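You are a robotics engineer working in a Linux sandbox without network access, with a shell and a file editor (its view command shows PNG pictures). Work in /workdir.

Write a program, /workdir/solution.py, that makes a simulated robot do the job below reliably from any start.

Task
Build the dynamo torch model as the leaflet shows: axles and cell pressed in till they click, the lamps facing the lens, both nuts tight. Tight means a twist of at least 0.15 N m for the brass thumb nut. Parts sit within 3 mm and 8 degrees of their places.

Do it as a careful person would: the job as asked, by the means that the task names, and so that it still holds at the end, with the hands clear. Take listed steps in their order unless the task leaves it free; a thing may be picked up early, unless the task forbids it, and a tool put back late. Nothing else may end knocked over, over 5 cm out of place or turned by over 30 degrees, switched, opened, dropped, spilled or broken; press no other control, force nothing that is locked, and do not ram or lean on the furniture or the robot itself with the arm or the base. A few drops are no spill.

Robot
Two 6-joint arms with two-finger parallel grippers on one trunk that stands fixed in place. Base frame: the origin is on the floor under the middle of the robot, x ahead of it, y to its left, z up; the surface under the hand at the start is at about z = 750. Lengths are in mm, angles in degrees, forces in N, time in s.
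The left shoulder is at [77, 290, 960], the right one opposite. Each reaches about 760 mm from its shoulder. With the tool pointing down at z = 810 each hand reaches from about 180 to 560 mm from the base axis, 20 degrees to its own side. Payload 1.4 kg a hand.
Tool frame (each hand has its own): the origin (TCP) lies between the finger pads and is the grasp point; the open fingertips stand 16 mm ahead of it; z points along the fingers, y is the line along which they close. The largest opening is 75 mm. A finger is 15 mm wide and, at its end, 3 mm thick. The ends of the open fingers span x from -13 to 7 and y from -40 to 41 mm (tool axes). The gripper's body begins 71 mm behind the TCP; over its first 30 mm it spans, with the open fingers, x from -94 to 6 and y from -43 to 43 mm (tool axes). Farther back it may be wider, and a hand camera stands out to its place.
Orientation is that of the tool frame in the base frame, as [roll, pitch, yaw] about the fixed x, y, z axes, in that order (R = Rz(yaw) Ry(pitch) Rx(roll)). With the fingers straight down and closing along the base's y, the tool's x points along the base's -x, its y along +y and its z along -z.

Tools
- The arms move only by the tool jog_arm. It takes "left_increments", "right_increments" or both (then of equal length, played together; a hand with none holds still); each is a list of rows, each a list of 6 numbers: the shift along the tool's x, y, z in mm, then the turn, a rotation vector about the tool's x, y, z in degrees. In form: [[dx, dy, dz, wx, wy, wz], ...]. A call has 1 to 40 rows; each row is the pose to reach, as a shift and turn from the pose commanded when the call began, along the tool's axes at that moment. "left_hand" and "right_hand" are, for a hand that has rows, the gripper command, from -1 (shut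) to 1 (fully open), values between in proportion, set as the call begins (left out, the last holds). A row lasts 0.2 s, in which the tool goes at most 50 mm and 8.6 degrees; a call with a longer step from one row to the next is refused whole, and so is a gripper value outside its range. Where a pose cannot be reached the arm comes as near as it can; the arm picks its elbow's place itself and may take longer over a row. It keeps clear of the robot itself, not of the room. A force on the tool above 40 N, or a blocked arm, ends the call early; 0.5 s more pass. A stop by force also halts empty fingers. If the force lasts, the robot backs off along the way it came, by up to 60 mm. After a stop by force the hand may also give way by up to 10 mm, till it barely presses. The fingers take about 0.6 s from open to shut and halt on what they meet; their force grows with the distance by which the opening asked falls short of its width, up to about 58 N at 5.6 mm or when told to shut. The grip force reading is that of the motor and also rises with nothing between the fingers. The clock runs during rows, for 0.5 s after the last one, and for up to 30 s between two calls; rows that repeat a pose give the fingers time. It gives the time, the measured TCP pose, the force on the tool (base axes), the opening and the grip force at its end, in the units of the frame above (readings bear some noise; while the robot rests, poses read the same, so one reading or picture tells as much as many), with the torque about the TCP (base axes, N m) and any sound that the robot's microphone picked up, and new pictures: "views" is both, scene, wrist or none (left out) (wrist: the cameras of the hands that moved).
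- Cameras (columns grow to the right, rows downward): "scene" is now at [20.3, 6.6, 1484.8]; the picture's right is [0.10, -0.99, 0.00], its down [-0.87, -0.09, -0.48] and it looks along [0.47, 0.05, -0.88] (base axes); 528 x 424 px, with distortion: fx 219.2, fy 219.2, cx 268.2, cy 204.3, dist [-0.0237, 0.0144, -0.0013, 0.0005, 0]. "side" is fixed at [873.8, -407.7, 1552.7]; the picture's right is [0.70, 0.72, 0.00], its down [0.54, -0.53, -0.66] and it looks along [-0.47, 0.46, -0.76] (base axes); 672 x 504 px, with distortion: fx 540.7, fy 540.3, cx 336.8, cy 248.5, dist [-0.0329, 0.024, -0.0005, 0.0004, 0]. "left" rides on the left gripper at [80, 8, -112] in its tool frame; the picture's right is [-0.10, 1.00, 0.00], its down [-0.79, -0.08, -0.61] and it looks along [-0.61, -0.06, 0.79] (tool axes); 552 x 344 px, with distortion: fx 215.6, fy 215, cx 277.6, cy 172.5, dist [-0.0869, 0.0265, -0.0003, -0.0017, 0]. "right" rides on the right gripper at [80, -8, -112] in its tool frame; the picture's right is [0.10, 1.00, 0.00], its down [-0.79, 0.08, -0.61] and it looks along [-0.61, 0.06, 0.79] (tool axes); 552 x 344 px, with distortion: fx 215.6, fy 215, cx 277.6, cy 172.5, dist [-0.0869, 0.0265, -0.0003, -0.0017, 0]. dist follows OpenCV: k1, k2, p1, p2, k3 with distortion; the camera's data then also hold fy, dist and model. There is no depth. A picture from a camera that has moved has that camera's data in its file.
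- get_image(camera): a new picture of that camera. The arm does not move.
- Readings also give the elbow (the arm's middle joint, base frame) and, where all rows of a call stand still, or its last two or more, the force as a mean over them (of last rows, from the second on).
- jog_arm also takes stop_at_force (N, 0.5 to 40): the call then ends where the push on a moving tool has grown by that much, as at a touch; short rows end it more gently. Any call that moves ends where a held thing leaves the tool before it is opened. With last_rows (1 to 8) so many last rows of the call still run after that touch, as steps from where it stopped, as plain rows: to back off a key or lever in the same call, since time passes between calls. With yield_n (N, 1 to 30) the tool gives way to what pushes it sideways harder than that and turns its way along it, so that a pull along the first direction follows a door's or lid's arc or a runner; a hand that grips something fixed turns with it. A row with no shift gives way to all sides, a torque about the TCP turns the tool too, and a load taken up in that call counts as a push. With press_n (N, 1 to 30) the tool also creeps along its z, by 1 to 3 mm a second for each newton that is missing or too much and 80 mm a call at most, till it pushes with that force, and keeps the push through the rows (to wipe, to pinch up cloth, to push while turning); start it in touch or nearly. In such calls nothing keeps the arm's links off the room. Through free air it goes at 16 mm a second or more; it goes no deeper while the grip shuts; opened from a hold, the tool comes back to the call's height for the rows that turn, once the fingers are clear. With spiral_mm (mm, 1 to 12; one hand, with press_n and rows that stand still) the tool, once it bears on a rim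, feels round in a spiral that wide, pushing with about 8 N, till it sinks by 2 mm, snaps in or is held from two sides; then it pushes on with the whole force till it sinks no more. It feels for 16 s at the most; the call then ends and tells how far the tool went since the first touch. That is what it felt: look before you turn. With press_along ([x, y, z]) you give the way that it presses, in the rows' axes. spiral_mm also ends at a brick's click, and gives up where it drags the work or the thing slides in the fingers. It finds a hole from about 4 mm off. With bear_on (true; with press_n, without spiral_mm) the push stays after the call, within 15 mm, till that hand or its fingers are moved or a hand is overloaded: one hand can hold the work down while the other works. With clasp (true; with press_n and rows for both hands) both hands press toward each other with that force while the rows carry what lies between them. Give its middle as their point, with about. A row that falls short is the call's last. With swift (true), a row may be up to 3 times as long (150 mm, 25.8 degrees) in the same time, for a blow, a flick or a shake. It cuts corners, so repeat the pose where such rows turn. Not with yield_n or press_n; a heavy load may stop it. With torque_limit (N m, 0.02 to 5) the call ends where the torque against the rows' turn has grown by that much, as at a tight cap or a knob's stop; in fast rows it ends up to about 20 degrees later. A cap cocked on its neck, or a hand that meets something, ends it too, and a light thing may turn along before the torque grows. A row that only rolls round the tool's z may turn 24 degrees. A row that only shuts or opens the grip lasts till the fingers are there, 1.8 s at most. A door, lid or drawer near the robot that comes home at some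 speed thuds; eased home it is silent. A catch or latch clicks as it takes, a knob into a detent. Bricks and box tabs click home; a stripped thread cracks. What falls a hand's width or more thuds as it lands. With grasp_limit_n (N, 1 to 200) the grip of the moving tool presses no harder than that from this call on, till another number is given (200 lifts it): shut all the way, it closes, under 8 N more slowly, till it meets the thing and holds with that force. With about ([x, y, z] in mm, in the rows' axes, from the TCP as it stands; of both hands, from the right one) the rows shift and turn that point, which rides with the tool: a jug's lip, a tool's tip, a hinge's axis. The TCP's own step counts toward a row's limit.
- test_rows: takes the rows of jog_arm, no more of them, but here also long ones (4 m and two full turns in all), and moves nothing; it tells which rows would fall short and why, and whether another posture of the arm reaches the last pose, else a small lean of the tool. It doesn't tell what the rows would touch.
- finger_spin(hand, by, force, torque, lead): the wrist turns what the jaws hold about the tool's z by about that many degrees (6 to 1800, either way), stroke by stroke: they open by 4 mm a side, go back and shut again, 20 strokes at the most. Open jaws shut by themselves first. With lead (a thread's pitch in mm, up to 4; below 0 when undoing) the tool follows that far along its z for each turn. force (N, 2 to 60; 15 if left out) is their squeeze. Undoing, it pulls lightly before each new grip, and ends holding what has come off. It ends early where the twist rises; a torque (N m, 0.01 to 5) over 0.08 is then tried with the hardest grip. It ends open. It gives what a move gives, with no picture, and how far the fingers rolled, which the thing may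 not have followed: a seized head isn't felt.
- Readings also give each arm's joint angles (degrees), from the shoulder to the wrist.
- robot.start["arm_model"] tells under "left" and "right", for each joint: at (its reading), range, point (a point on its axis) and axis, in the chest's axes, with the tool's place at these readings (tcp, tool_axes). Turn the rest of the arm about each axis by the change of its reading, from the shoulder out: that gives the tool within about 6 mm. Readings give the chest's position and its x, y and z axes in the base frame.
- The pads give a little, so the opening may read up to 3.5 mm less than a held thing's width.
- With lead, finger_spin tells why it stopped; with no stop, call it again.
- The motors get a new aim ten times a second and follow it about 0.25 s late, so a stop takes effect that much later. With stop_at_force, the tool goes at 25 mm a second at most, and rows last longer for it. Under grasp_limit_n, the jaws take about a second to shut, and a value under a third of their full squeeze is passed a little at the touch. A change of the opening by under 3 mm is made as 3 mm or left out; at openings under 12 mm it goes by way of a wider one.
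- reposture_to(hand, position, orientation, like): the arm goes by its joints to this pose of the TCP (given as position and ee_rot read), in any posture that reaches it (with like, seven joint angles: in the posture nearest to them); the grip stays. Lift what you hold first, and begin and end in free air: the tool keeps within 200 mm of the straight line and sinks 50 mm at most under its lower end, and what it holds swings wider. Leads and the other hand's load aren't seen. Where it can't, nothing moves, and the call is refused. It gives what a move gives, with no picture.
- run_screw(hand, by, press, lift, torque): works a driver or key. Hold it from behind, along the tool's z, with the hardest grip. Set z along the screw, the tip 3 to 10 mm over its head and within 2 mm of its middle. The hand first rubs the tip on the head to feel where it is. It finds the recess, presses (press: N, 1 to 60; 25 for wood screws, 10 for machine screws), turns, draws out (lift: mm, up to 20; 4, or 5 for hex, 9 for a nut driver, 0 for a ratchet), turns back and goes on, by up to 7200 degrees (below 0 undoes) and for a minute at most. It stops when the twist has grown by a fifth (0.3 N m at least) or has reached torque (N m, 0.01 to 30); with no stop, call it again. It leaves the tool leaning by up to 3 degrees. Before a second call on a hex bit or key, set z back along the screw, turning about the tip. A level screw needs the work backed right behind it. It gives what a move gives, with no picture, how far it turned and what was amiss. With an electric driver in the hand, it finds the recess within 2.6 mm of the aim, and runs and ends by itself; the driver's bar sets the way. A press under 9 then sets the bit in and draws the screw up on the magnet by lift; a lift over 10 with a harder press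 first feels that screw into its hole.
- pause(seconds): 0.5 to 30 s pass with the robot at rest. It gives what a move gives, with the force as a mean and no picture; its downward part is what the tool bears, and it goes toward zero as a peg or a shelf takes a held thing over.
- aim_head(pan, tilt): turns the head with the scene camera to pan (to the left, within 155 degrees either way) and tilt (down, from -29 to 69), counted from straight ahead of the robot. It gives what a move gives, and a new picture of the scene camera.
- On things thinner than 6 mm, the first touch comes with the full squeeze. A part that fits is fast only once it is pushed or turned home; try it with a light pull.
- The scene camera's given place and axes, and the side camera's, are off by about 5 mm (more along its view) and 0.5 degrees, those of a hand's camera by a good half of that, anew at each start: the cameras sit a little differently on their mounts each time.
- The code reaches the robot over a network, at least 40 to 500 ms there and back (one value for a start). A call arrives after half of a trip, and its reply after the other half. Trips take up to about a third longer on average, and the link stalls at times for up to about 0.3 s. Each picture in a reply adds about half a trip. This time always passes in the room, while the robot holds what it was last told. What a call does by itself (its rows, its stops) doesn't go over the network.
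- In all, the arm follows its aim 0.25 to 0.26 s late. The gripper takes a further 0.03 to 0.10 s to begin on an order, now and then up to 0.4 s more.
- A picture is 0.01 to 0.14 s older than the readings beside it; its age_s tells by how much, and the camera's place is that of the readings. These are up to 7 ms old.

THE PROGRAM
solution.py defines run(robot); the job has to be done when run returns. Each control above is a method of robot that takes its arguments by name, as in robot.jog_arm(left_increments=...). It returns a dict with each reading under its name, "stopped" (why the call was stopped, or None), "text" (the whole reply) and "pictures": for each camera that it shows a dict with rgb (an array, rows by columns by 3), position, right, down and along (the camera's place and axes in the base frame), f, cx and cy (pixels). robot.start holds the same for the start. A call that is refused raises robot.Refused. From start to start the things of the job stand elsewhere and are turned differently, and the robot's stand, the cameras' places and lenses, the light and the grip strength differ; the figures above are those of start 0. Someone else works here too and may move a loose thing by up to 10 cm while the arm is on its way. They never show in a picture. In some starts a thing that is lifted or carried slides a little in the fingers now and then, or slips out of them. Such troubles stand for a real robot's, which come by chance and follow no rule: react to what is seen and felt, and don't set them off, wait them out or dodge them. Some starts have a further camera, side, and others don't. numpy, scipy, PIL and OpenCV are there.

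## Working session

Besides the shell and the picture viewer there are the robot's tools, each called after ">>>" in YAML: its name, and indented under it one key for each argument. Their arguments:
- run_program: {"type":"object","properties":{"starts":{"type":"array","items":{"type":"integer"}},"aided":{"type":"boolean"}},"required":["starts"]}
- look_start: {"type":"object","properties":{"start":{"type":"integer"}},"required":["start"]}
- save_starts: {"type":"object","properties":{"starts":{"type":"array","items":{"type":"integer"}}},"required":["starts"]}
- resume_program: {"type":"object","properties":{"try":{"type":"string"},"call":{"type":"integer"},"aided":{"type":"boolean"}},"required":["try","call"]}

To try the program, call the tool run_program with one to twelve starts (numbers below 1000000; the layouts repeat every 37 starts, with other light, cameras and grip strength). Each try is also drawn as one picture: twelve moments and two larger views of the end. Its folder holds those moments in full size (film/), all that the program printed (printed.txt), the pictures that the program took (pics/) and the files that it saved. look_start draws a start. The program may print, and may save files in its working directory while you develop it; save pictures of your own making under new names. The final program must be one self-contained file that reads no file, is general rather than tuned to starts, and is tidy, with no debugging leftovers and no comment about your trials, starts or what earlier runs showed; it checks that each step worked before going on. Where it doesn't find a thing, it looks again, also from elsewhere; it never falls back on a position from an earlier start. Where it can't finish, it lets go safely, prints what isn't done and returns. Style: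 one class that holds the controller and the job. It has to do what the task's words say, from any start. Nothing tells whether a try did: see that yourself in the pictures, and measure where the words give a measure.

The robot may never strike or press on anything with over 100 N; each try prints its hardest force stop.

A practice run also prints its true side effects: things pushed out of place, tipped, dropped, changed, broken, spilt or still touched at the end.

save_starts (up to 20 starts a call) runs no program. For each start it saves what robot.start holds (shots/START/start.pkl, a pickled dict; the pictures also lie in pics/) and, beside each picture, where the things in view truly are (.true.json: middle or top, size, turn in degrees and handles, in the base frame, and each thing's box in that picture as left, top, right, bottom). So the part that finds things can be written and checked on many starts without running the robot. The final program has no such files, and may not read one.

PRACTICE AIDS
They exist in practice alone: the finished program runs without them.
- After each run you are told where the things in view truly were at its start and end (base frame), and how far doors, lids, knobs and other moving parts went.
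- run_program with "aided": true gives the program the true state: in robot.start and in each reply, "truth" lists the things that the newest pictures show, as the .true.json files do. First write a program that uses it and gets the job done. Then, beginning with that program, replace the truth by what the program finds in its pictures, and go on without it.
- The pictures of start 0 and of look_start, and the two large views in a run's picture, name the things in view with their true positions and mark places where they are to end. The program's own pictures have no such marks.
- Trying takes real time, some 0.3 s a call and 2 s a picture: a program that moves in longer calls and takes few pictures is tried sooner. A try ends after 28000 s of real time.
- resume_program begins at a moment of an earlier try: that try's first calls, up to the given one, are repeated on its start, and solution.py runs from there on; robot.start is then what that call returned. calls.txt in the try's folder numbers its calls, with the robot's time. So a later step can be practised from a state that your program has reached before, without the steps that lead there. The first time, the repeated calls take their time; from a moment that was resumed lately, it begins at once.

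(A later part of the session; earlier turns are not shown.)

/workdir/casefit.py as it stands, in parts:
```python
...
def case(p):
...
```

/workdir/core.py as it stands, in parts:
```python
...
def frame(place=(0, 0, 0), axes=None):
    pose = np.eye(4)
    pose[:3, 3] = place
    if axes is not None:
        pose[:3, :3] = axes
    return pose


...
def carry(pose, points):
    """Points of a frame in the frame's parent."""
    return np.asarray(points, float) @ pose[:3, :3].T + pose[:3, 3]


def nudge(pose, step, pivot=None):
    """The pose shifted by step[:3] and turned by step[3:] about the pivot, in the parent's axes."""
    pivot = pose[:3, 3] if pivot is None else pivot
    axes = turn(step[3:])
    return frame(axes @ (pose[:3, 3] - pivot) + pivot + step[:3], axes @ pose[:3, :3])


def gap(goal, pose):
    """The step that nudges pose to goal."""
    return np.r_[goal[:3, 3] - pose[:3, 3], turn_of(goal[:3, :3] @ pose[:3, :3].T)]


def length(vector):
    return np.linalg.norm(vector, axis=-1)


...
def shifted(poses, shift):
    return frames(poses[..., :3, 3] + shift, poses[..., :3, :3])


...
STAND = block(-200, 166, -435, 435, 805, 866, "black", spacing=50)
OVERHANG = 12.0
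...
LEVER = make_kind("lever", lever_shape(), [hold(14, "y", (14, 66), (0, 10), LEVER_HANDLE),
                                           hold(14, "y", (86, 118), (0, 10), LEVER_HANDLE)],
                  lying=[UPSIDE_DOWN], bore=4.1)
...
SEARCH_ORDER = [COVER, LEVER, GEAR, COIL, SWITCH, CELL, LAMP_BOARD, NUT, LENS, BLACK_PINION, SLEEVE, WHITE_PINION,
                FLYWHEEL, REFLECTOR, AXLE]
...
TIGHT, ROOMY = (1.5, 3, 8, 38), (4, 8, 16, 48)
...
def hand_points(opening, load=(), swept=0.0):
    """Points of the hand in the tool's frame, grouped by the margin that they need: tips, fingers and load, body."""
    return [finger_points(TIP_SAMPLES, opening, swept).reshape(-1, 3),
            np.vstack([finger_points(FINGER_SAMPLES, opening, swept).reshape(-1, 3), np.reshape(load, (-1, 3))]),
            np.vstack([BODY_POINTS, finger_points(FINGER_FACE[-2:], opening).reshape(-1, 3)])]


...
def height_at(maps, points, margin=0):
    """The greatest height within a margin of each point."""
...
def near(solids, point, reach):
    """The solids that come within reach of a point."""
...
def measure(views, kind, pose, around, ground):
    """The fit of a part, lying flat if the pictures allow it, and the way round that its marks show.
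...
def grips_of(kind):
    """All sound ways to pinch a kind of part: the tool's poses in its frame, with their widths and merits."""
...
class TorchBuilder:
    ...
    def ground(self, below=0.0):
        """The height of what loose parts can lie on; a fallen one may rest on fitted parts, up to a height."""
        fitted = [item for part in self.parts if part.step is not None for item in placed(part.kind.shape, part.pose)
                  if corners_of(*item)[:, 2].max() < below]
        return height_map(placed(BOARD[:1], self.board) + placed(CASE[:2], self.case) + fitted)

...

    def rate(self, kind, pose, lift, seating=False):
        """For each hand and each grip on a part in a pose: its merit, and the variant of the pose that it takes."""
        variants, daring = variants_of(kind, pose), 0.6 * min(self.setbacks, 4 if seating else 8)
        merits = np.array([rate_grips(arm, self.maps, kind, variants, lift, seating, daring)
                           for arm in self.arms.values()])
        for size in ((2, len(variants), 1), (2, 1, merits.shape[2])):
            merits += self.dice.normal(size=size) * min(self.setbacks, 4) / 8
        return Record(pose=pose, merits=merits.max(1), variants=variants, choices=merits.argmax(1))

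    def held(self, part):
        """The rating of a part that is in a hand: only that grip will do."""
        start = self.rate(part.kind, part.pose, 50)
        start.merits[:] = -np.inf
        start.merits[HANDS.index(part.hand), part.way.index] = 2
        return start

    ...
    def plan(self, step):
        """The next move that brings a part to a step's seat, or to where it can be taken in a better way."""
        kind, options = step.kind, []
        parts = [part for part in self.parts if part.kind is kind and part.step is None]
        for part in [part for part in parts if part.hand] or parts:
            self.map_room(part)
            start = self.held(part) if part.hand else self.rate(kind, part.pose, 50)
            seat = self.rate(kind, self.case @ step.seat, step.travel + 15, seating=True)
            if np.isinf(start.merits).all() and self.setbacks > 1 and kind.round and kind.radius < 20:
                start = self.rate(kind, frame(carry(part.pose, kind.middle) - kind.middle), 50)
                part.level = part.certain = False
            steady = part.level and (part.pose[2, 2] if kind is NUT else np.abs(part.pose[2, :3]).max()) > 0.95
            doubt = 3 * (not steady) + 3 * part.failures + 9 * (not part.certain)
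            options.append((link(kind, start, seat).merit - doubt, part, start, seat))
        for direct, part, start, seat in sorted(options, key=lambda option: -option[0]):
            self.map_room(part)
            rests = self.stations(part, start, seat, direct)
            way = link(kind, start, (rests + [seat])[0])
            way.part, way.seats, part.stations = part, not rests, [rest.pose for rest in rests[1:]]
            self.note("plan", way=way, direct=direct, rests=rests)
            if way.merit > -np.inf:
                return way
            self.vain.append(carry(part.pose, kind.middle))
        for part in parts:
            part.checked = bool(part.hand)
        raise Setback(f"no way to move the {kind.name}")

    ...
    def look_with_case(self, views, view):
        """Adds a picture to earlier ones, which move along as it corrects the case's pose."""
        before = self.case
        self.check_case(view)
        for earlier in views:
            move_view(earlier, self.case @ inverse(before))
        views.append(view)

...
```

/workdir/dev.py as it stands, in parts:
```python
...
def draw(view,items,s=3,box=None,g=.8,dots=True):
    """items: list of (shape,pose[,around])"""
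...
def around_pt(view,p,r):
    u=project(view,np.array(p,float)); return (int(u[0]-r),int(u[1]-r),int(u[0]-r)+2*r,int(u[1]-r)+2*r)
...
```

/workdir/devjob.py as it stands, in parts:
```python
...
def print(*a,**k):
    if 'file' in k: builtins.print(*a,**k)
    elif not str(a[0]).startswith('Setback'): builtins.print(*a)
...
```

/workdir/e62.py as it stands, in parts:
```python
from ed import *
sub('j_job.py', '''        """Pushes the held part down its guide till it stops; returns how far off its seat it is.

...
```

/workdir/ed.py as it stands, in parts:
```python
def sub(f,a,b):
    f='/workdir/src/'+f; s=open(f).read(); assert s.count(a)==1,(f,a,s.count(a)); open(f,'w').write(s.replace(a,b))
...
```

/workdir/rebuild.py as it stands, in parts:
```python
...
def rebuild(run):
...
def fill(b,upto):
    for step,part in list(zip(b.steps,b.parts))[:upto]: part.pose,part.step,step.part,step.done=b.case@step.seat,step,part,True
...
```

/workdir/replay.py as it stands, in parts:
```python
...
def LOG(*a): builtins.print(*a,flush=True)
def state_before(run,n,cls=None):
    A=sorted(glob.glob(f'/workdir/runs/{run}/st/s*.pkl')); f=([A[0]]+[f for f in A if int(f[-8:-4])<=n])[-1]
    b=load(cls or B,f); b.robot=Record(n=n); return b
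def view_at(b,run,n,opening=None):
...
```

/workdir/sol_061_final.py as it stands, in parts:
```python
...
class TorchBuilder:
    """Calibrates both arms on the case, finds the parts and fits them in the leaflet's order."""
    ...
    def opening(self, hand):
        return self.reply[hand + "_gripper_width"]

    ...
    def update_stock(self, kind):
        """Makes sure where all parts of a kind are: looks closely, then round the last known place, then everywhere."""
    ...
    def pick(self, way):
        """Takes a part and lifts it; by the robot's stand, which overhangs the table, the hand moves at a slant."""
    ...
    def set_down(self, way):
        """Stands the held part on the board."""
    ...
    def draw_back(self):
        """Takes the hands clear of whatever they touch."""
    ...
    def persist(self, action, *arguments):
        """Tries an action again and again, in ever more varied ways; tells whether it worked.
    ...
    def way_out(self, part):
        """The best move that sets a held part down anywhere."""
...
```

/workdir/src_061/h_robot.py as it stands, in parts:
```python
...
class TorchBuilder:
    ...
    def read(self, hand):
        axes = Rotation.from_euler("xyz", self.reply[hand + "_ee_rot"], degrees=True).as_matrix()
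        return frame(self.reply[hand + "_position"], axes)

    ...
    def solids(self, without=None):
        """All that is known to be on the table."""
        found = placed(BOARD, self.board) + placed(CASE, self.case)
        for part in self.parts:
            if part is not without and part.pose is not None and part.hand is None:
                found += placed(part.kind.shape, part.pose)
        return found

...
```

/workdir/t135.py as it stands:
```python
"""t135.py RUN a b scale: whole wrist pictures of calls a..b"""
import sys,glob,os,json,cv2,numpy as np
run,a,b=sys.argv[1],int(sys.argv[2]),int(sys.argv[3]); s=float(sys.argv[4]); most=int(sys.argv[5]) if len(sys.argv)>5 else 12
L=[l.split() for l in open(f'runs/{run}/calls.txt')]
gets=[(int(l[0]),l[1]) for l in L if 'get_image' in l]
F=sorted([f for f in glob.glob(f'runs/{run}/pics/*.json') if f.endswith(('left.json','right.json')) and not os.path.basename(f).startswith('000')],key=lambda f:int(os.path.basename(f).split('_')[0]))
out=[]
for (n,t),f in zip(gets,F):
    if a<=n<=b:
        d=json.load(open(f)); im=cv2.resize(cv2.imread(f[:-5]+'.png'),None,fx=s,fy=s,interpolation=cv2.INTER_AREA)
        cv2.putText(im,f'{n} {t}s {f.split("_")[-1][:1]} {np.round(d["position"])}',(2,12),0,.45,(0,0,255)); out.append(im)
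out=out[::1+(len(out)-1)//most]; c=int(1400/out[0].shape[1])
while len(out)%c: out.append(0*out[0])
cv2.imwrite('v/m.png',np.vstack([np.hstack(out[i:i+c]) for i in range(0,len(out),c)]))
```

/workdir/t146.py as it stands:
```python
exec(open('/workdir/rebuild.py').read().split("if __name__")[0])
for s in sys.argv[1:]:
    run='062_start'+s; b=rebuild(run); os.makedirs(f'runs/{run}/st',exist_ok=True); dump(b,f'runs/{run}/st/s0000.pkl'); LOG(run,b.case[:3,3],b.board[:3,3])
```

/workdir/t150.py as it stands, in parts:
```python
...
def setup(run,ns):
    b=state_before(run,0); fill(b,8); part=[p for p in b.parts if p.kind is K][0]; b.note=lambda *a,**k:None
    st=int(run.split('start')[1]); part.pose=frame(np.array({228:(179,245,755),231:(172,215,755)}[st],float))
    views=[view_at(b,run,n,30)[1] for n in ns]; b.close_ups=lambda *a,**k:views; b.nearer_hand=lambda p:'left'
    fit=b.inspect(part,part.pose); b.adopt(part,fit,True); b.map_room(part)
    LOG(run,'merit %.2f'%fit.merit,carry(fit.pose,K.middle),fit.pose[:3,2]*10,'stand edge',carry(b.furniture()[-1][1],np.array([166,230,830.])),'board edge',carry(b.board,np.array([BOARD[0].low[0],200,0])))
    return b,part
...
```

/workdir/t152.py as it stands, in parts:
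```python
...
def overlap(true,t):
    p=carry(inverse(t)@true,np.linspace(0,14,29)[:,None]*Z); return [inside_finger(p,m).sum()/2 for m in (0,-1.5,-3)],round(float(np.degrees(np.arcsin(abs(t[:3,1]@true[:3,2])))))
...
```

View /workdir/v/m.png

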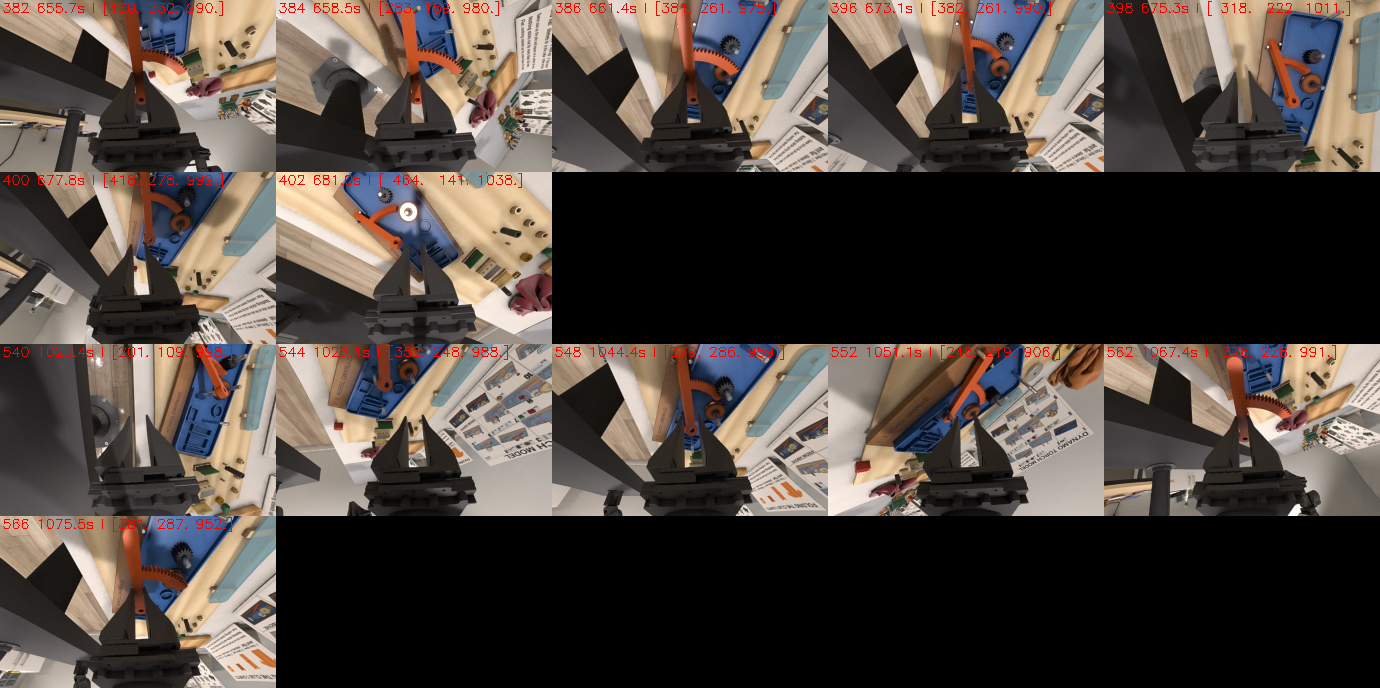

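```bash
cd /workdir && sed -n 95,235p src/g_parts.py
```

```text
    lift = (height_at(ground, points) - points[..., 2]).max(1)
    return frames(middles * (1, 1, 0) + lift[:, None] * Z - axes @ kind.middle, axes)


def attitudes(kind, place, ground):
    """The ways in which a part could rest at a place: flat, or leaning from the edge of what it lies on."""
    ring = np.c_[arc(0.8 * kind.radius, 0, 345, 24), np.zeros(24)]
    slope = height_at(ground, place + ring) @ ring / length(ring).sum()
    leans = [np.eye(3)]
    if 0.6 < length(slope) < 6 and kind.radius < 50:
        leans += [turn(np.cross(unit(slope), Z) * angle) for angle in (18, 34)]
    for axes in kind.attitudes:
        period = 180 if len(kind.twins + kind.lookalikes) > 2 else 360
        same_all_round = kind.round and abs(axes[2, 2]) > 0.9
        for yaw in [0] if same_all_round else np.arange(0, period, 15 if kind.radius < 50 else 7.5):
            for lean in leans[:3 if same_all_round else 2]:
                yield lean @ turn(Z * yaw) @ axes


def colour_match(views, kind, pose, around):
    """How much the pictures show a part's own colours where it should be (0 to 1)."""
    own, match, count = placed(kind.shape, pose), 0.0, 1e-6
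    points = carry(pose, kind.middle + (kind.points - kind.middle) * 0.85)[::1 + len(kind.points) // 80]
    for view in views:
        eye, pixels = view.pose[:3, 3], project(view, points)
        which = cast(own + list(around) + view.solids, eye, unit(points - eye))[1]
        colours = sample(view, pixels[None])[0]
        for number, (solid, _) in enumerate(own):
            shown = (which == number) & in_sight(view, pixels)
            match += 0.7 * shown.sum() if solid.colour == "steel" else likeness(colours[shown], solid.colour).sum()
            count += shown.sum()
    return match / count


def tooth_match(views, kind, pose):
    """How clearly the pictures show a pinion's smooth face and the teeth along its axis (-1 to 1)."""
    ring, radius = np.c_[arc(1, 0, 355, 72), np.zeros(72)], kind.holds[0].width / 2
    rings = np.array([r * ring + share * kind.height * Z
                      for r, share in ((7, 0), (7, 1), (radius, 0.3), (radius, 0.7))])
    rough, smooth = 0.3, 0.3
    for view in views:
        pixels, eye = project(view, carry(pose, rings)), unit(carry(inverse(pose), view.pose[:3, 3]) - kind.middle)
        light = np.log(sample(view, pixels).sum(-1) + 45)
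        round_about, side = np.abs(light - np.roll(light, 2, 1)), (ring @ eye > 0.3) & in_sight(view, pixels[2:]).all(0)
        rough += round_about[2:, side].sum() / 2
        smooth += np.abs(light[2] - light[3])[side].sum()
        if abs(eye[2]) > 0.4 and in_sight(view, pixels[:2]).all():
            face = round_about[int(eye[2] > 0)]
            rough, smooth = rough + 0.04 * len(face) * abs(eye[2]), smooth + face.sum() * abs(eye[2])
    return (rough - smooth) / (rough + smooth)


def patch_match(views, kind, pose, around):
    """How well a part's silhouette covers the patch of its colour in the pictures, and no more (0 to 1)."""
    def vividness(colours):
        wanted, board = tint(COLOURS[kind.colour]), tint(COLOURS["board"])
        share = np.nan_to_num(tint(colours) - board) @ (wanted - board) / length(wanted - board) ** 2
        return np.clip(2.5 * share - 0.6, 0, 1)

    own, both, either = placed(kind.shape, pose), 0.0, 1e-6
    patch = kind.radius * make_grid((0, 0), (1.4, 1.4), 0.11).reshape(-1, 3)
    for view in views:
        solids = own + list(around) + view.solids
        eye, points = view.pose[:3, 3], carry(pose, kind.middle) + patch @ view.pose[:3, :3].T
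        pixels, (reach, which, _) = project(view, points), cast(solids, eye, unit(points - eye))
        plain = vividness([COLOURS[solid.colour] for solid, _ in solids] + [COLOURS["table"]])[which] < 0.1
        inside, coloured = (which >= 0) & (which < len(own)), vividness(sample(view, pixels[None])[0])
        shown = in_sight(view, pixels) & (inside | plain & (reach > length(points - eye) - kind.radius))
        both, either = both + coloured[shown & inside].sum(), either + np.maximum(coloured, inside)[shown].sum()
    return both / either


def nearest_views(views, point, count):
    """The closest pictures of a point, from directions that differ."""
    around = point + 18 * np.array([X, -X, Y, -Y])
    left = [view for view in views if in_sight(view, project(view, around)).sum() >= 3
            and angle_between(point - view.pose[:3, 3], view.pose[:3, 2]) < 48
            and not blocked(STAND, np.eye(4), view.pose[None, :3, 3], point[None], 3).any()]
    chosen = []
    while left and len(chosen) < count:
        def merit(view):
            sight = view.pose[:3, 3] - point
            return 3 * min([angle_between(sight, v.pose[:3, 3] - point) for v in chosen] + [30]) - length(sight)
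        chosen.append(left.pop(int(np.argmax([merit(view) for view in left]))))
    return chosen


def near(solids, point, reach):
    """The solids that come within reach of a point."""
    def distance(solid, pose):
        local = carry(inverse(pose), point)
        return length(local - np.clip(local, solid.low, solid.high))

    return [item for item in solids if distance(*item) < reach]


def mark_evidence(views, kind, pose, around):
    """How surely the pictures show a part's marks where they should be (above 0), or their absence (below 0)."""
    total = 0.0
    for view in views:
        eye = view.pose[:3, 3]
        for mark in kind.marks:
            points = carry(pose, mark.points)
            sight, pixels = points - eye, project(view, points)
            facing = -unit(sight.mean(0)) @ pose[:3, :3] @ mark.normal
            if facing < 0.25 or not in_sight(view, pixels).all():
                continue
            if (cast(around, eye, unit(sight))[0] < length(sight) - 1).mean() < 0.1:
                contrast = np.sqrt((np.abs(mark.weights @ np.log(sample(view, pixels[None])[0] + 15)) ** 2).mean())
                weight = min(1, 2.5 * (facing - 0.2)) * min(1, 240 / length(sight[0])) ** 3
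                total += weight * np.clip(1.5 * (contrast / mark.contrast - 1), -1, 1)
    return total


def refine(views, kind, pose, around, spread=(4, 4, 2, 8, 8, 10), spans=(4, 3, 2, 2)):
    """Fits a part to the pictures and rates the fit; good pictures of the right part give a merit of about 1."""
    middle = frame(kind.middle)
    fit = fit_shape(views, rebased(kind.shape, inverse(middle)), pose @ middle, spread, around, spans)
    if kind.round:
        fit.pose = fit.pose @ flat(0, 0, 0, turn_of(inverse(fit.pose) @ pose)[2])
    fit.pose = fit.pose @ inverse(middle)
    match = colour_match(views, kind, fit.pose, around)
    fit.merit = (fit.share + 2 * fit.weakest) / 2.8 / kind.clarity * min(1, match / 0.55)
    fit.merit *= min(1, fit.count / (10 + 10 * min(len(views), 3)))
    if kind.toothed:
        fit.merit *= min(0.9 + 0.9 * tooth_match(views, kind, fit.pose), 1.15)
    return fit


def rested(kind, pose, ground):
    """The pose in which a part would lie flat on the ground, if it is near to one."""
    up, middle = pose[2, :3], carry(pose, kind.middle)
    sides = (1, -1)[:len(kind.twins + kind.lookalikes) - 1]
    ups = np.array([side * axes[2] for axes in kind.attitudes for side in sides])
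    if kind.round:
        ups = np.c_[length(ups[:, :2])[:, None] * unit(up[:2]), ups[:, 2]]
    tilts = np.cross(ups @ pose[:3, :3].T, Z)
    best = np.argmax(ups @ up)
    tilt = angle_between(ups[best], up)
    level = settled(kind, turn(unit(tilts[best]) * tilt) @ pose[:3, :3], middle[None], ground)[0]
    floating = carry(level, kind.points)[:, 2].min() - height_at(ground, middle) > 1
```

>>> save_starts:
  starts: [233,230,229]

```text
shots/233: start.pkl, pics/000_scene.true.json, pics/000_right.true.json, pics/000_left.true.json, pics/000_side.true.json
shots/230: start.pkl, pics/000_scene.true.json, pics/000_right.true.json, pics/000_left.true.json, pics/000_side.true.json
shots/229: start.pkl, pics/000_scene.true.json, pics/000_right.true.json, pics/000_left.true.json, pics/000_side.true.json
```

```bash
cd /workdir && sed -n 235,330p src/g_parts.py; grep -n "\.last\b\|last=" src/*.py | cut -c1-170; (python t146.py 233 & python t146.py 230; wait)
```

```text
    floating = carry(level, kind.points)[:, 2].min() - height_at(ground, middle) > 1
    return level if tilt < 14 and abs(carry(level, kind.middle)[2] - middle[2]) < 4.5 and not floating else None


def measure(views, kind, pose, around, ground):
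    """The fit of a part, lying flat if the pictures allow it, and the way round that its marks show.

    Its rank tells it from other fits to the same pictures.
    """
    fit = refine(views, kind, pose, around, spans=(4, 3, 2, 2) if kind.radius < 50 else (6, 4, 3, 2, 2))
    level = rested(kind, fit.pose, ground)
    flat_fit = level is not None and refine(views, kind, level, around, (3, 3, 0.4, 0.01, 0.01, 8), (3, 2, 2))
    if flat_fit and (flat_fit.merit > 0.78 * fit.merit or length(gap(level, fit.pose)[3:]) < 3):
        fit = flat_fit
    fit.level, points = fit is flat_fit, carry(fit.pose, kind.points)
    sunk = (height_at(ground, points) - points[:, 2]).mean(where=points[:, 2] < points[:, 2].min() + 2)
    fit.merit *= np.clip(1.4 - sunk / 5, 0.4, 1)
    propped = not fit.level and np.ptp(height_at(ground, points)) < 1
    ways = sorted(((mark_evidence(views, kind, fit.pose @ other, around) + 0.2 * (fit.pose @ other)[2, 2], k)
                   for k, other in enumerate(kind.lookalikes)), reverse=True)
    fit.merit *= np.clip(1.15 + ways[0][0] / 7, 0.6, 1)
    fit.rank = fit.merit + 0.02 * ways[0][0] * bool(kind.marks)
    fit.rank += 3 * patch_match(views, kind, fit.pose, around) - 0.2 * propped if kind.stubby else 0
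    fit.pose, fit.lead = fit.pose @ kind.lookalikes[ways[0][1]], ways[0][0] - ways[1][0] if kind.marks else np.inf
    return fit


def recognise(views, kind, place, solids, ground):
    """The best fit of a part that rests near a place."""
    views, around = nearest_views(views, place + 10 * Z, 3), near(solids, place, kind.radius + 90)
    middles, guesses = place + make_grid((0, 0), [7 + 0.4 * kind.radius] * 2, 2 + kind.radius / 25).reshape(-1, 3), []
    for axes in attitudes(kind, place, ground):
        poses = settled(kind, axes, middles, ground)
        pose = poses[len(poses) // 2]
        scores = scan(views, kind.shape, pose, poses[:, :3, 3] - pose[:3, 3], around, 1.2 + kind.radius / 25)
        pose = poses[scores.argmax()]
        guesses.append((pose, scores.max() + (0.4 * tooth_match(views, kind, pose) if kind.toothed else 0),
                        4 * patch_match(views, kind, pose, around) if kind.stubby else 0))
    poses, edges, patches = map(np.array, zip(*guesses))
    best = np.union1d(np.argsort(-edges - patches)[:4], np.argsort(-edges)[:2])
    return max((measure(views, kind, pose, around, ground) for pose in poses[best]), key=lambda fit: fit.rank)
src/h_robot.py:107:            part.pose, part.hand, part.last, arm.part = None, None, self.tool(hand)[:3, 3], None
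src/h_robot.py:367:        self.parts = [Record(kind=step.kind, pose=None, last=None, step=None, hand=None, grip=None, way=None,
src/i_stock.py:41:        if any(part.last is not None for part in self.missing()):
src/i_stock.py:113:        part.pose, part.last = None, carry(part.pose, part.kind.middle)
src/i_stock.py:127:            lost, views = [part.last for part in self.missing(kind) if part.last is not None], []
062_start230 [458.45 104.6  760.  ] [458.06 104.11 760.  ]
062_start233 [404.64 129.64 760.  ] [449.64 139.   760.  ]
```

```bash
cd /workdir && cat > t154.py <<'EOF'
exec(open('/workdir/rebuild.py').read().split("if __name__")[0])
np.set_printoptions(precision=1,suppress=True,linewidth=200)
run='062_start233'; b=state_before(run,0); fill(b,5); b.note=lambda *a,**k:None; part=b.parts[5]; K=LEVER
views=[]
for n in (396,398,400,402): b.look_with_case(views,view_at(b,run,n,16)[1])
seat=b.case@b.steps[5].seat; out=[]
for h in (55,46,38,30,22,14,6,0):
    pose=shifted(seat,h*Z); middle=carry(pose,K.middle); t0=time.time()
    f=measure(views[1:],K,pose,near(b.solids(part),middle,K.radius+90),b.ground(middle[2]))
    LOG(h,'%.2f'%f.merit,gap(f.pose,seat),'%.1fs'%(time.time()-t0))
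    v=views[1]; p=carry(seat,K.middle); rr=int(90*215/length(v.pose[:3,3]-p)); out.append(cv2.resize(draw(v,[(K.shape,f.pose)],170/rr,around_pt(v,p,rr)),(340,340)))
cv2.imwrite('v/m.png',np.vstack([np.hstack(out[:4]),np.hstack(out[4:])]))
EOF
time python t154.py; sed -n 352,372p src/h_robot.py
```

```text
55 0.08 [-1.4  2.5 57.5  2.3  5.7  0.2] 0.1s
46 0.13 [ 5.7 -2.2 39.7 -1.9 -8.4  3.5] 0.1s
38 0.21 [ 4.6 -1.  37.9 -9.6 -5.1  2.8] 0.1s
30 0.30 [  3.   -3.   36.9 -14.5  -3.2   0. ] 0.1s
22 0.34 [-1.4 -4.8 25.5 -8.3  6.7 -2.5] 0.2s
14 0.39 [-2.4 -4.7 18.8 -7.5  0.3 -1.8] 0.3s
6 0.41 [-2.8 -3.7 19.7 -8.5  6.4 -2. ] 0.2s
0 0.23 [-6.5  0.   0.7 -0.1  0.1 -3.5] 0.3s
            need = np.maximum(need - worth[best], 0)
            worth = worth * np.where(worth[best] > 0.3, np.minimum(length(sights - sights[best]) / 0.5, 1), 1)
        return views

    def spots(self, hand):
        """Places where a part could lie, on a hand's side of the table."""
        grid = carry(self.board, make_grid((15, 8), (210, 437), 35).reshape(-1, 3))
        grid = grid[(carry(inverse(self.board), grid)[:, 1] * self.arms[hand].side > -20)]
        return np.c_[grid[:, :2], height_at(self.ground(), grid) + 8]

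    def get_bearings(self):
        """Calibrates both arms while the case stands still, and returns pictures of the whole board."""
        for hand, arm in self.arms.items():
            self.follow(hand, np.linspace(self.angles(hand), backward(arm.chain, self.park_pose(hand)), 40))
        self.case, self.board = self.overview()
        self.parts = [Record(kind=step.kind, pose=None, last=None, step=None, hand=None, grip=None, way=None,
                             width=0.0, checked=True, inspected=False, level=True, certain=True, failures=0,
                             stations=[]) for step in self.steps]
        self.map_room()
        views = []
        for hand in HANDS:
real	0m2.756s
user	0m1.914s
sys	0m0.082s
```

```bash
cd /workdir && python t135.py 062_start230 376 645 0.5 21
```

```text
(no output)
```

View /workdir/v/m.png

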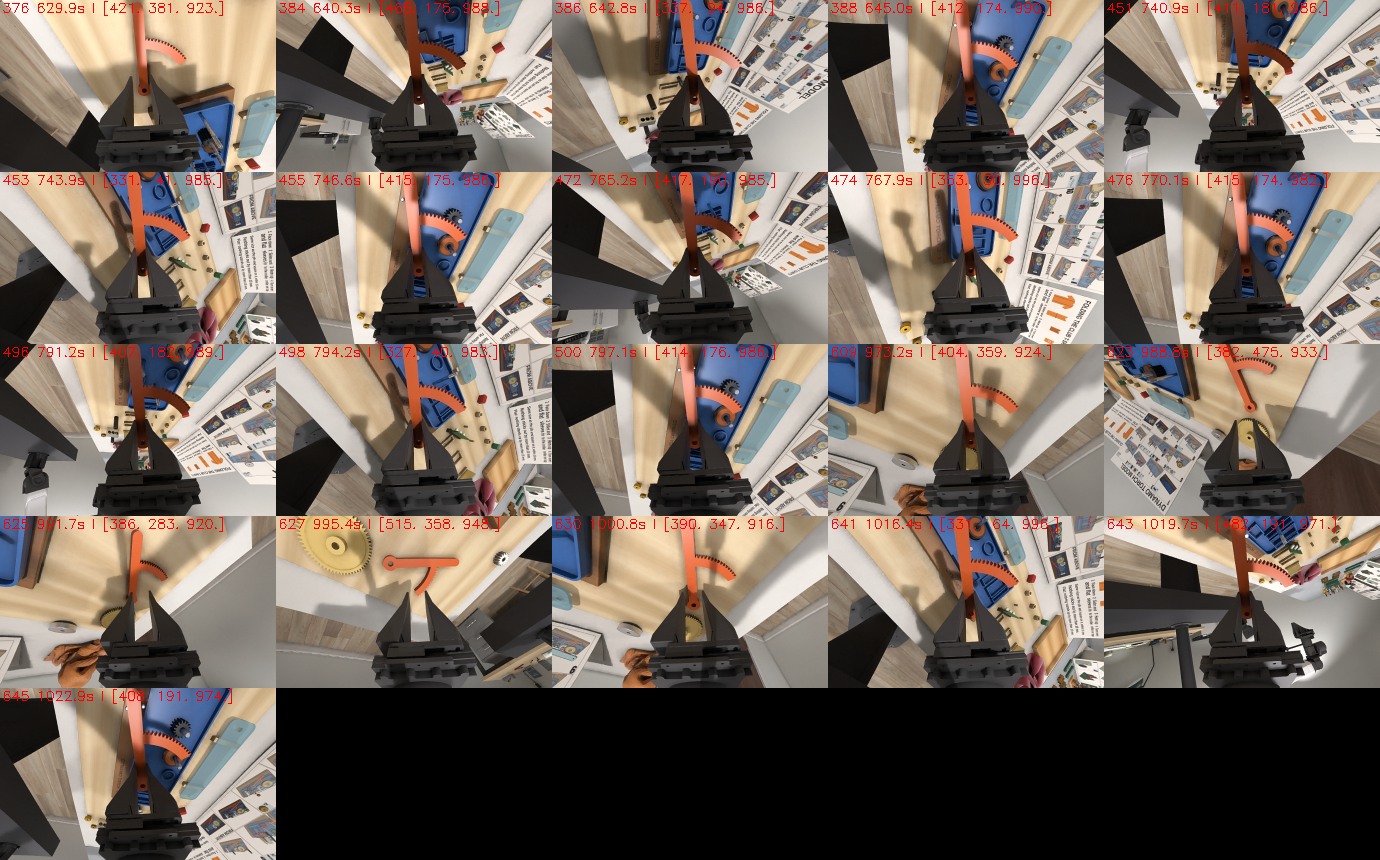

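```bash
cd /workdir && cat > e63.py <<'EOF'
from ed import *
sub('j_job.py', '''    def rate(self, kind, pose, lift, seating=False):
''', '''    def rate(self, kind, pose, lift, seating=False, cramped=False):
''')
sub('j_job.py', '''0.6 * min(self.setbacks, 4 if seating else 8)''', '''0.6 * min(self.setbacks + 4 * cramped, 4 if seating else 8)''')
sub('j_job.py', '''    def held(self, part):
''', '''    def rate_cramped(self, part):
        """The rating of a small round part as if it were tilted to suit a deep grip; the jaws then tilt it so."""
        kind, axis, firmness = part.kind, part.pose[:3, 2], grips_of(part.kind).merits
        pivot = carry(part.pose, kind.middle) + (kind.middle[2] - 3.5) * axis[2] * axis
        tilts = self.dice.uniform(-1, 1, (120, 3)) * (12 + 2 * self.setbacks)
        ratings = [self.rate(kind, nudge(part.pose, np.r_[0, 0, 0, tilt], pivot), 50, cramped=True) for tilt in tilts]
        for rating, tilt in zip(ratings, tilts):
            rating.merits += 3 * np.minimum(firmness - firmness.max() + 0.4, 0) - length(tilt) / 40
        return max(ratings, key=lambda rating: (rating.merits + firmness).max())

    def held(self, part):
''')
sub('j_job.py', '''                start = self.rate(kind, frame(carry(part.pose, kind.middle) - kind.middle), 50)
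                part.level = part.certain = False
''', '''                start, part.level, part.certain = self.rate_cramped(part), False, False
''')
EOF
python e63.py && python finalize.py cand.py && cat mkdev.py | head -20 && head -5 devrun.py && cat > t155.py <<'EOF'
exec(open('/workdir/t152.py').read().split("for run,ns,s in")[0])
for k in SEARCH_ORDER:
    if k.round and k.radius<20: m=grips_of(k).merits; LOG(k.name,k.middle,len(m),np.percentile(m,[0,25,50,75,100]))
for run,ns,s in (('062_start228',(590,592,594),597),('062_start228',(581,583,585),597),('062_start231',(616,618,620),623),('062_start231',(607,609,611),623)):
    b,part=setup(run,ns); G=grips_of(K)
    for b.setbacks in (2,2,3):
        t0=time.time()
        try: way=b.plan(b.steps[8])
        except Setback as e: LOG('  ',e,'%.1fs'%(time.time()-t0)); continue
        t=way.start@G.poses[way.index]; txt=''
        for g,mg in zip(hand_points(32.4,swept=10),TIGHT):
            p=carry(t,g); h=height_at(b.maps,p,mg); be=(h>STAND.high[2]-8)&(p[:,2]<STAND.low[2]-15); h[be]=height_at(b.maps,p[be]+OVERHANG*X,mg); txt+=' %.1f'%((p[:,2]-h).min()-mg)
        LOG('  sb %d m %.2f seats %d gm %.2f'%(b.setbacks,way.merit,way.seats,G.merits[way.index]),'tip',carry(t,16*Z),'z',10*t[:3,2],'y',10*t[:3,1],np.array(overlap(part.pose,t)[0]),overlap(part.pose,t)[1],txt,'%.1fs'%(time.time()-t0))
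EOF
python build.py >/dev/null 2>&1; grep -c rate_cramped core.py; cmp solution.py sol_061_final.py; time python t155.py
```

```text
unused in adopt self
field never read place
field never read seen
2473 lines
"""mkdev.py 'run body': a self-contained solution.py with the logging harness"""
import sys
exec(open('/workdir/build.py').read())
run=open('/workdir/devrun.py').read().replace("exec(open('/workdir/build.py').read()); exec(compile(build(),'/workdir/core.py','exec'))\n",'')
draw=open('/workdir/dev.py').read().split('from mont import mont')[1].split('def save')[0]
job=open('/workdir/devjob.py').read().split('\n',2)[2]
open('/workdir/solution.py','w').write("import os; os.environ['OPENBLAS_NUM_THREADS']='1'\n"+build()+'\n'+run+'\n'+draw+'\n'+job+'\n'+sys.argv[1].replace('\\n','\n')+'\n')
"""dev harness: runs src/*.py with logging"""
import glob,pickle,time,os,sys,traceback
import numpy as np,cv2
cv2.setNumThreads(1)
np.set_printoptions(precision=2,suppress=True,linewidth=170)
0
cell [ 0.   0.  12.2] 636 [0.3 1.  1.5 1.7 1.9]
nut [0.  0.  7.5] 364 [0.3 0.8 1.2 1.3 1.3]
black pinion [ 0.  0. 12.] 636 [0.3 1.  1.5 1.7 1.9]
white pinion [0. 0. 7.] 410 [0.4 0.9 1.3 1.5 1.8]
062_start228 merit 1.10 [177.9 245.9 759.9] [-5.   0.9  8.6] stand edge [164.4 226.5 825.4] board edge [189.6 239.7 760. ]
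  sb 2 m 2.38 seats 0 gm 1.30 tip [175.  245.8 759.8] z [-5.1 -1.4 -8.5] y [-2.7  9.6  0. ] [10.5  7.5  4.5] 13  -3.3 1.3 14.1 17.4s
  sb 2 m 2.47 seats 0 gm 1.30 tip [175.  246.1 759.8] z [-5.2 -0.5 -8.6] y [-0.9 10.  -0. ] [10.5  7.5  4.5] 8  -3.1 2.6 16.1 18.4s
  sb 3 m 2.21 seats 0 gm 1.30 tip [174.9 245.8 759.8] z [-5.3 -1.2 -8.4] y [-2.3  9.7 -0. ] [11.   7.5  4.5] 12  -3.4 -0.2 12.4 22.4s
062_start228 merit 0.89 [179.  245.4 761.4] [-5.2 -0.4  8.5] stand edge [164.4 226.5 825.4] board edge [189.6 239.7 760. ]
  sb 2 m 2.27 seats 0 gm 1.30 tip [176.1 244.9 761.3] z [-5.1 -1.  -8.5] y [-1.9  9.8 -0. ] [11.   7.5  4.5] 3  -1.7 3.9 17.1 25.8s
  sb 2 m 3.00 seats 0 gm 1.30 tip [176.  245.1 761.3] z [-5.2 -0.4 -8.5] y [-0.8 10.   0. ] [11.   7.5  4.5] 0  -1.7 4.0 17.3 17.9s
  sb 3 m 3.54 seats 0 gm 1.30 tip [176.1 244.9 761.3] z [-5.  -1.3 -8.6] y [-2.5  9.7  0. ] [11.   7.5  4.5] 5  -1.6 4.1 17.7 16.7s
062_start231 merit 1.02 [172.  215.8 762.4] [-5.5  0.6  8.3] stand edge [157.9 236.4 827.3] board edge [182.2 248.9 760. ]
  sb 2 m 2.72 seats 0 gm 1.53 tip [168.5 215.3 759.7] z [-3.7 -1.4 -9.2] y [-3.4  9.4  0. ] [13.  11.5  9. ] 14  -1.6 1.6 19.8 21.3s
  sb 2 m 3.68 seats 0 gm 1.30 tip [169.3 215.6 762. ] z [-4.  -1.3 -9.1] y [-3.1  9.5  0. ] [10.   7.   4.5] 13  0.4 1.7 14.1 16.7s
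  sb 3 m 3.79 seats 0 gm 1.43 tip [168.4 215.3 759.7] z [-3.8 -1.3 -9.2] y [-3.1  9.5 -0. ] [13.  11.5  9. ] 13  -1.6 4.3 14.4 18.3s
062_start231 merit 1.14 [172.1 216.2 761.8] [-5.7  0.8  8.2] stand edge [157.9 236.4 827.3] board edge [182.2 248.9 760. ]
  sb 2 m 2.74 seats 0 gm 1.43 tip [168.4 215.7 759.1] z [-3.8 -1.4 -9.2] y [-3.5  9.4 -0. ] [13.  11.5  9. ] 16  -2.3 0.4 19.4 16.1s
  sb 2 m 2.27 seats 0 gm 1.09 tip [169.3 216.1 761.4] z [-4.  -1.2 -9.1] y [-2.9  9.6  0. ] [10.   7.5  4.5] 14  -0.2 -0.2 13.9 17.9s
  sb 3 m 3.04 seats 0 gm 1.53 tip [168.2 215.7 759.2] z [-4.1 -1.4 -9. ] y [-3.2  9.5 -0. ] [13.  11.5  9.5] 15  -2.6 -2.6 9.2 19.1s
real	3m50.359s
user	2m49.277s
sys	0m2.053s
```

```bash
cd /workdir && cp cand.py solution.py && cat >> solution.py <<'EOF'


def run(robot):
    np.set_printoptions(precision=1, suppress=True)
    b = TorchBuilder(robot)
    b.persist(b.prepare)
    spot = carry(b.board, np.array([-170.0, 190, 0]))
    usual = b.resting_place

    def far_place(kind):
        for _ in range(20):
            pose = usual(kind)
            if pose is not None and length((carry(pose, kind.middle) - spot)[:2]) > 230:
                return pose

    def move(step):
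        if not any(arm.part for arm in b.arms.values()):
            b.update_stock(step.kind)
        way = b.plan(step)
        print(step.kind.name, "merit %.1f gm %.2f" % (way.merit, grips_of(step.kind).merits[way.index]), carry(way.start, step.kind.middle))
        if way.part.hand is None:
            b.pick(way)
        print("  width", b.opening(way.hand))
        before = way.part.grip
        b.set_down(b.way_out(way.part) if way.seats else way)
        print("  grip change", gap(way.part.grip, before), "set down at", carry(way.part.pose, step.kind.middle))

    b.resting_place = far_place
    b.persist(move, b.steps[5])
    b.resting_place = usual
    for b.setbacks in range(6):
        try:
            b.draw_back()
            move(b.steps[8])
            break
        except Setback as trouble:
            print(b.reply["t"], trouble)
EOF
python -c "import solution"
```

```text
(no output)
```

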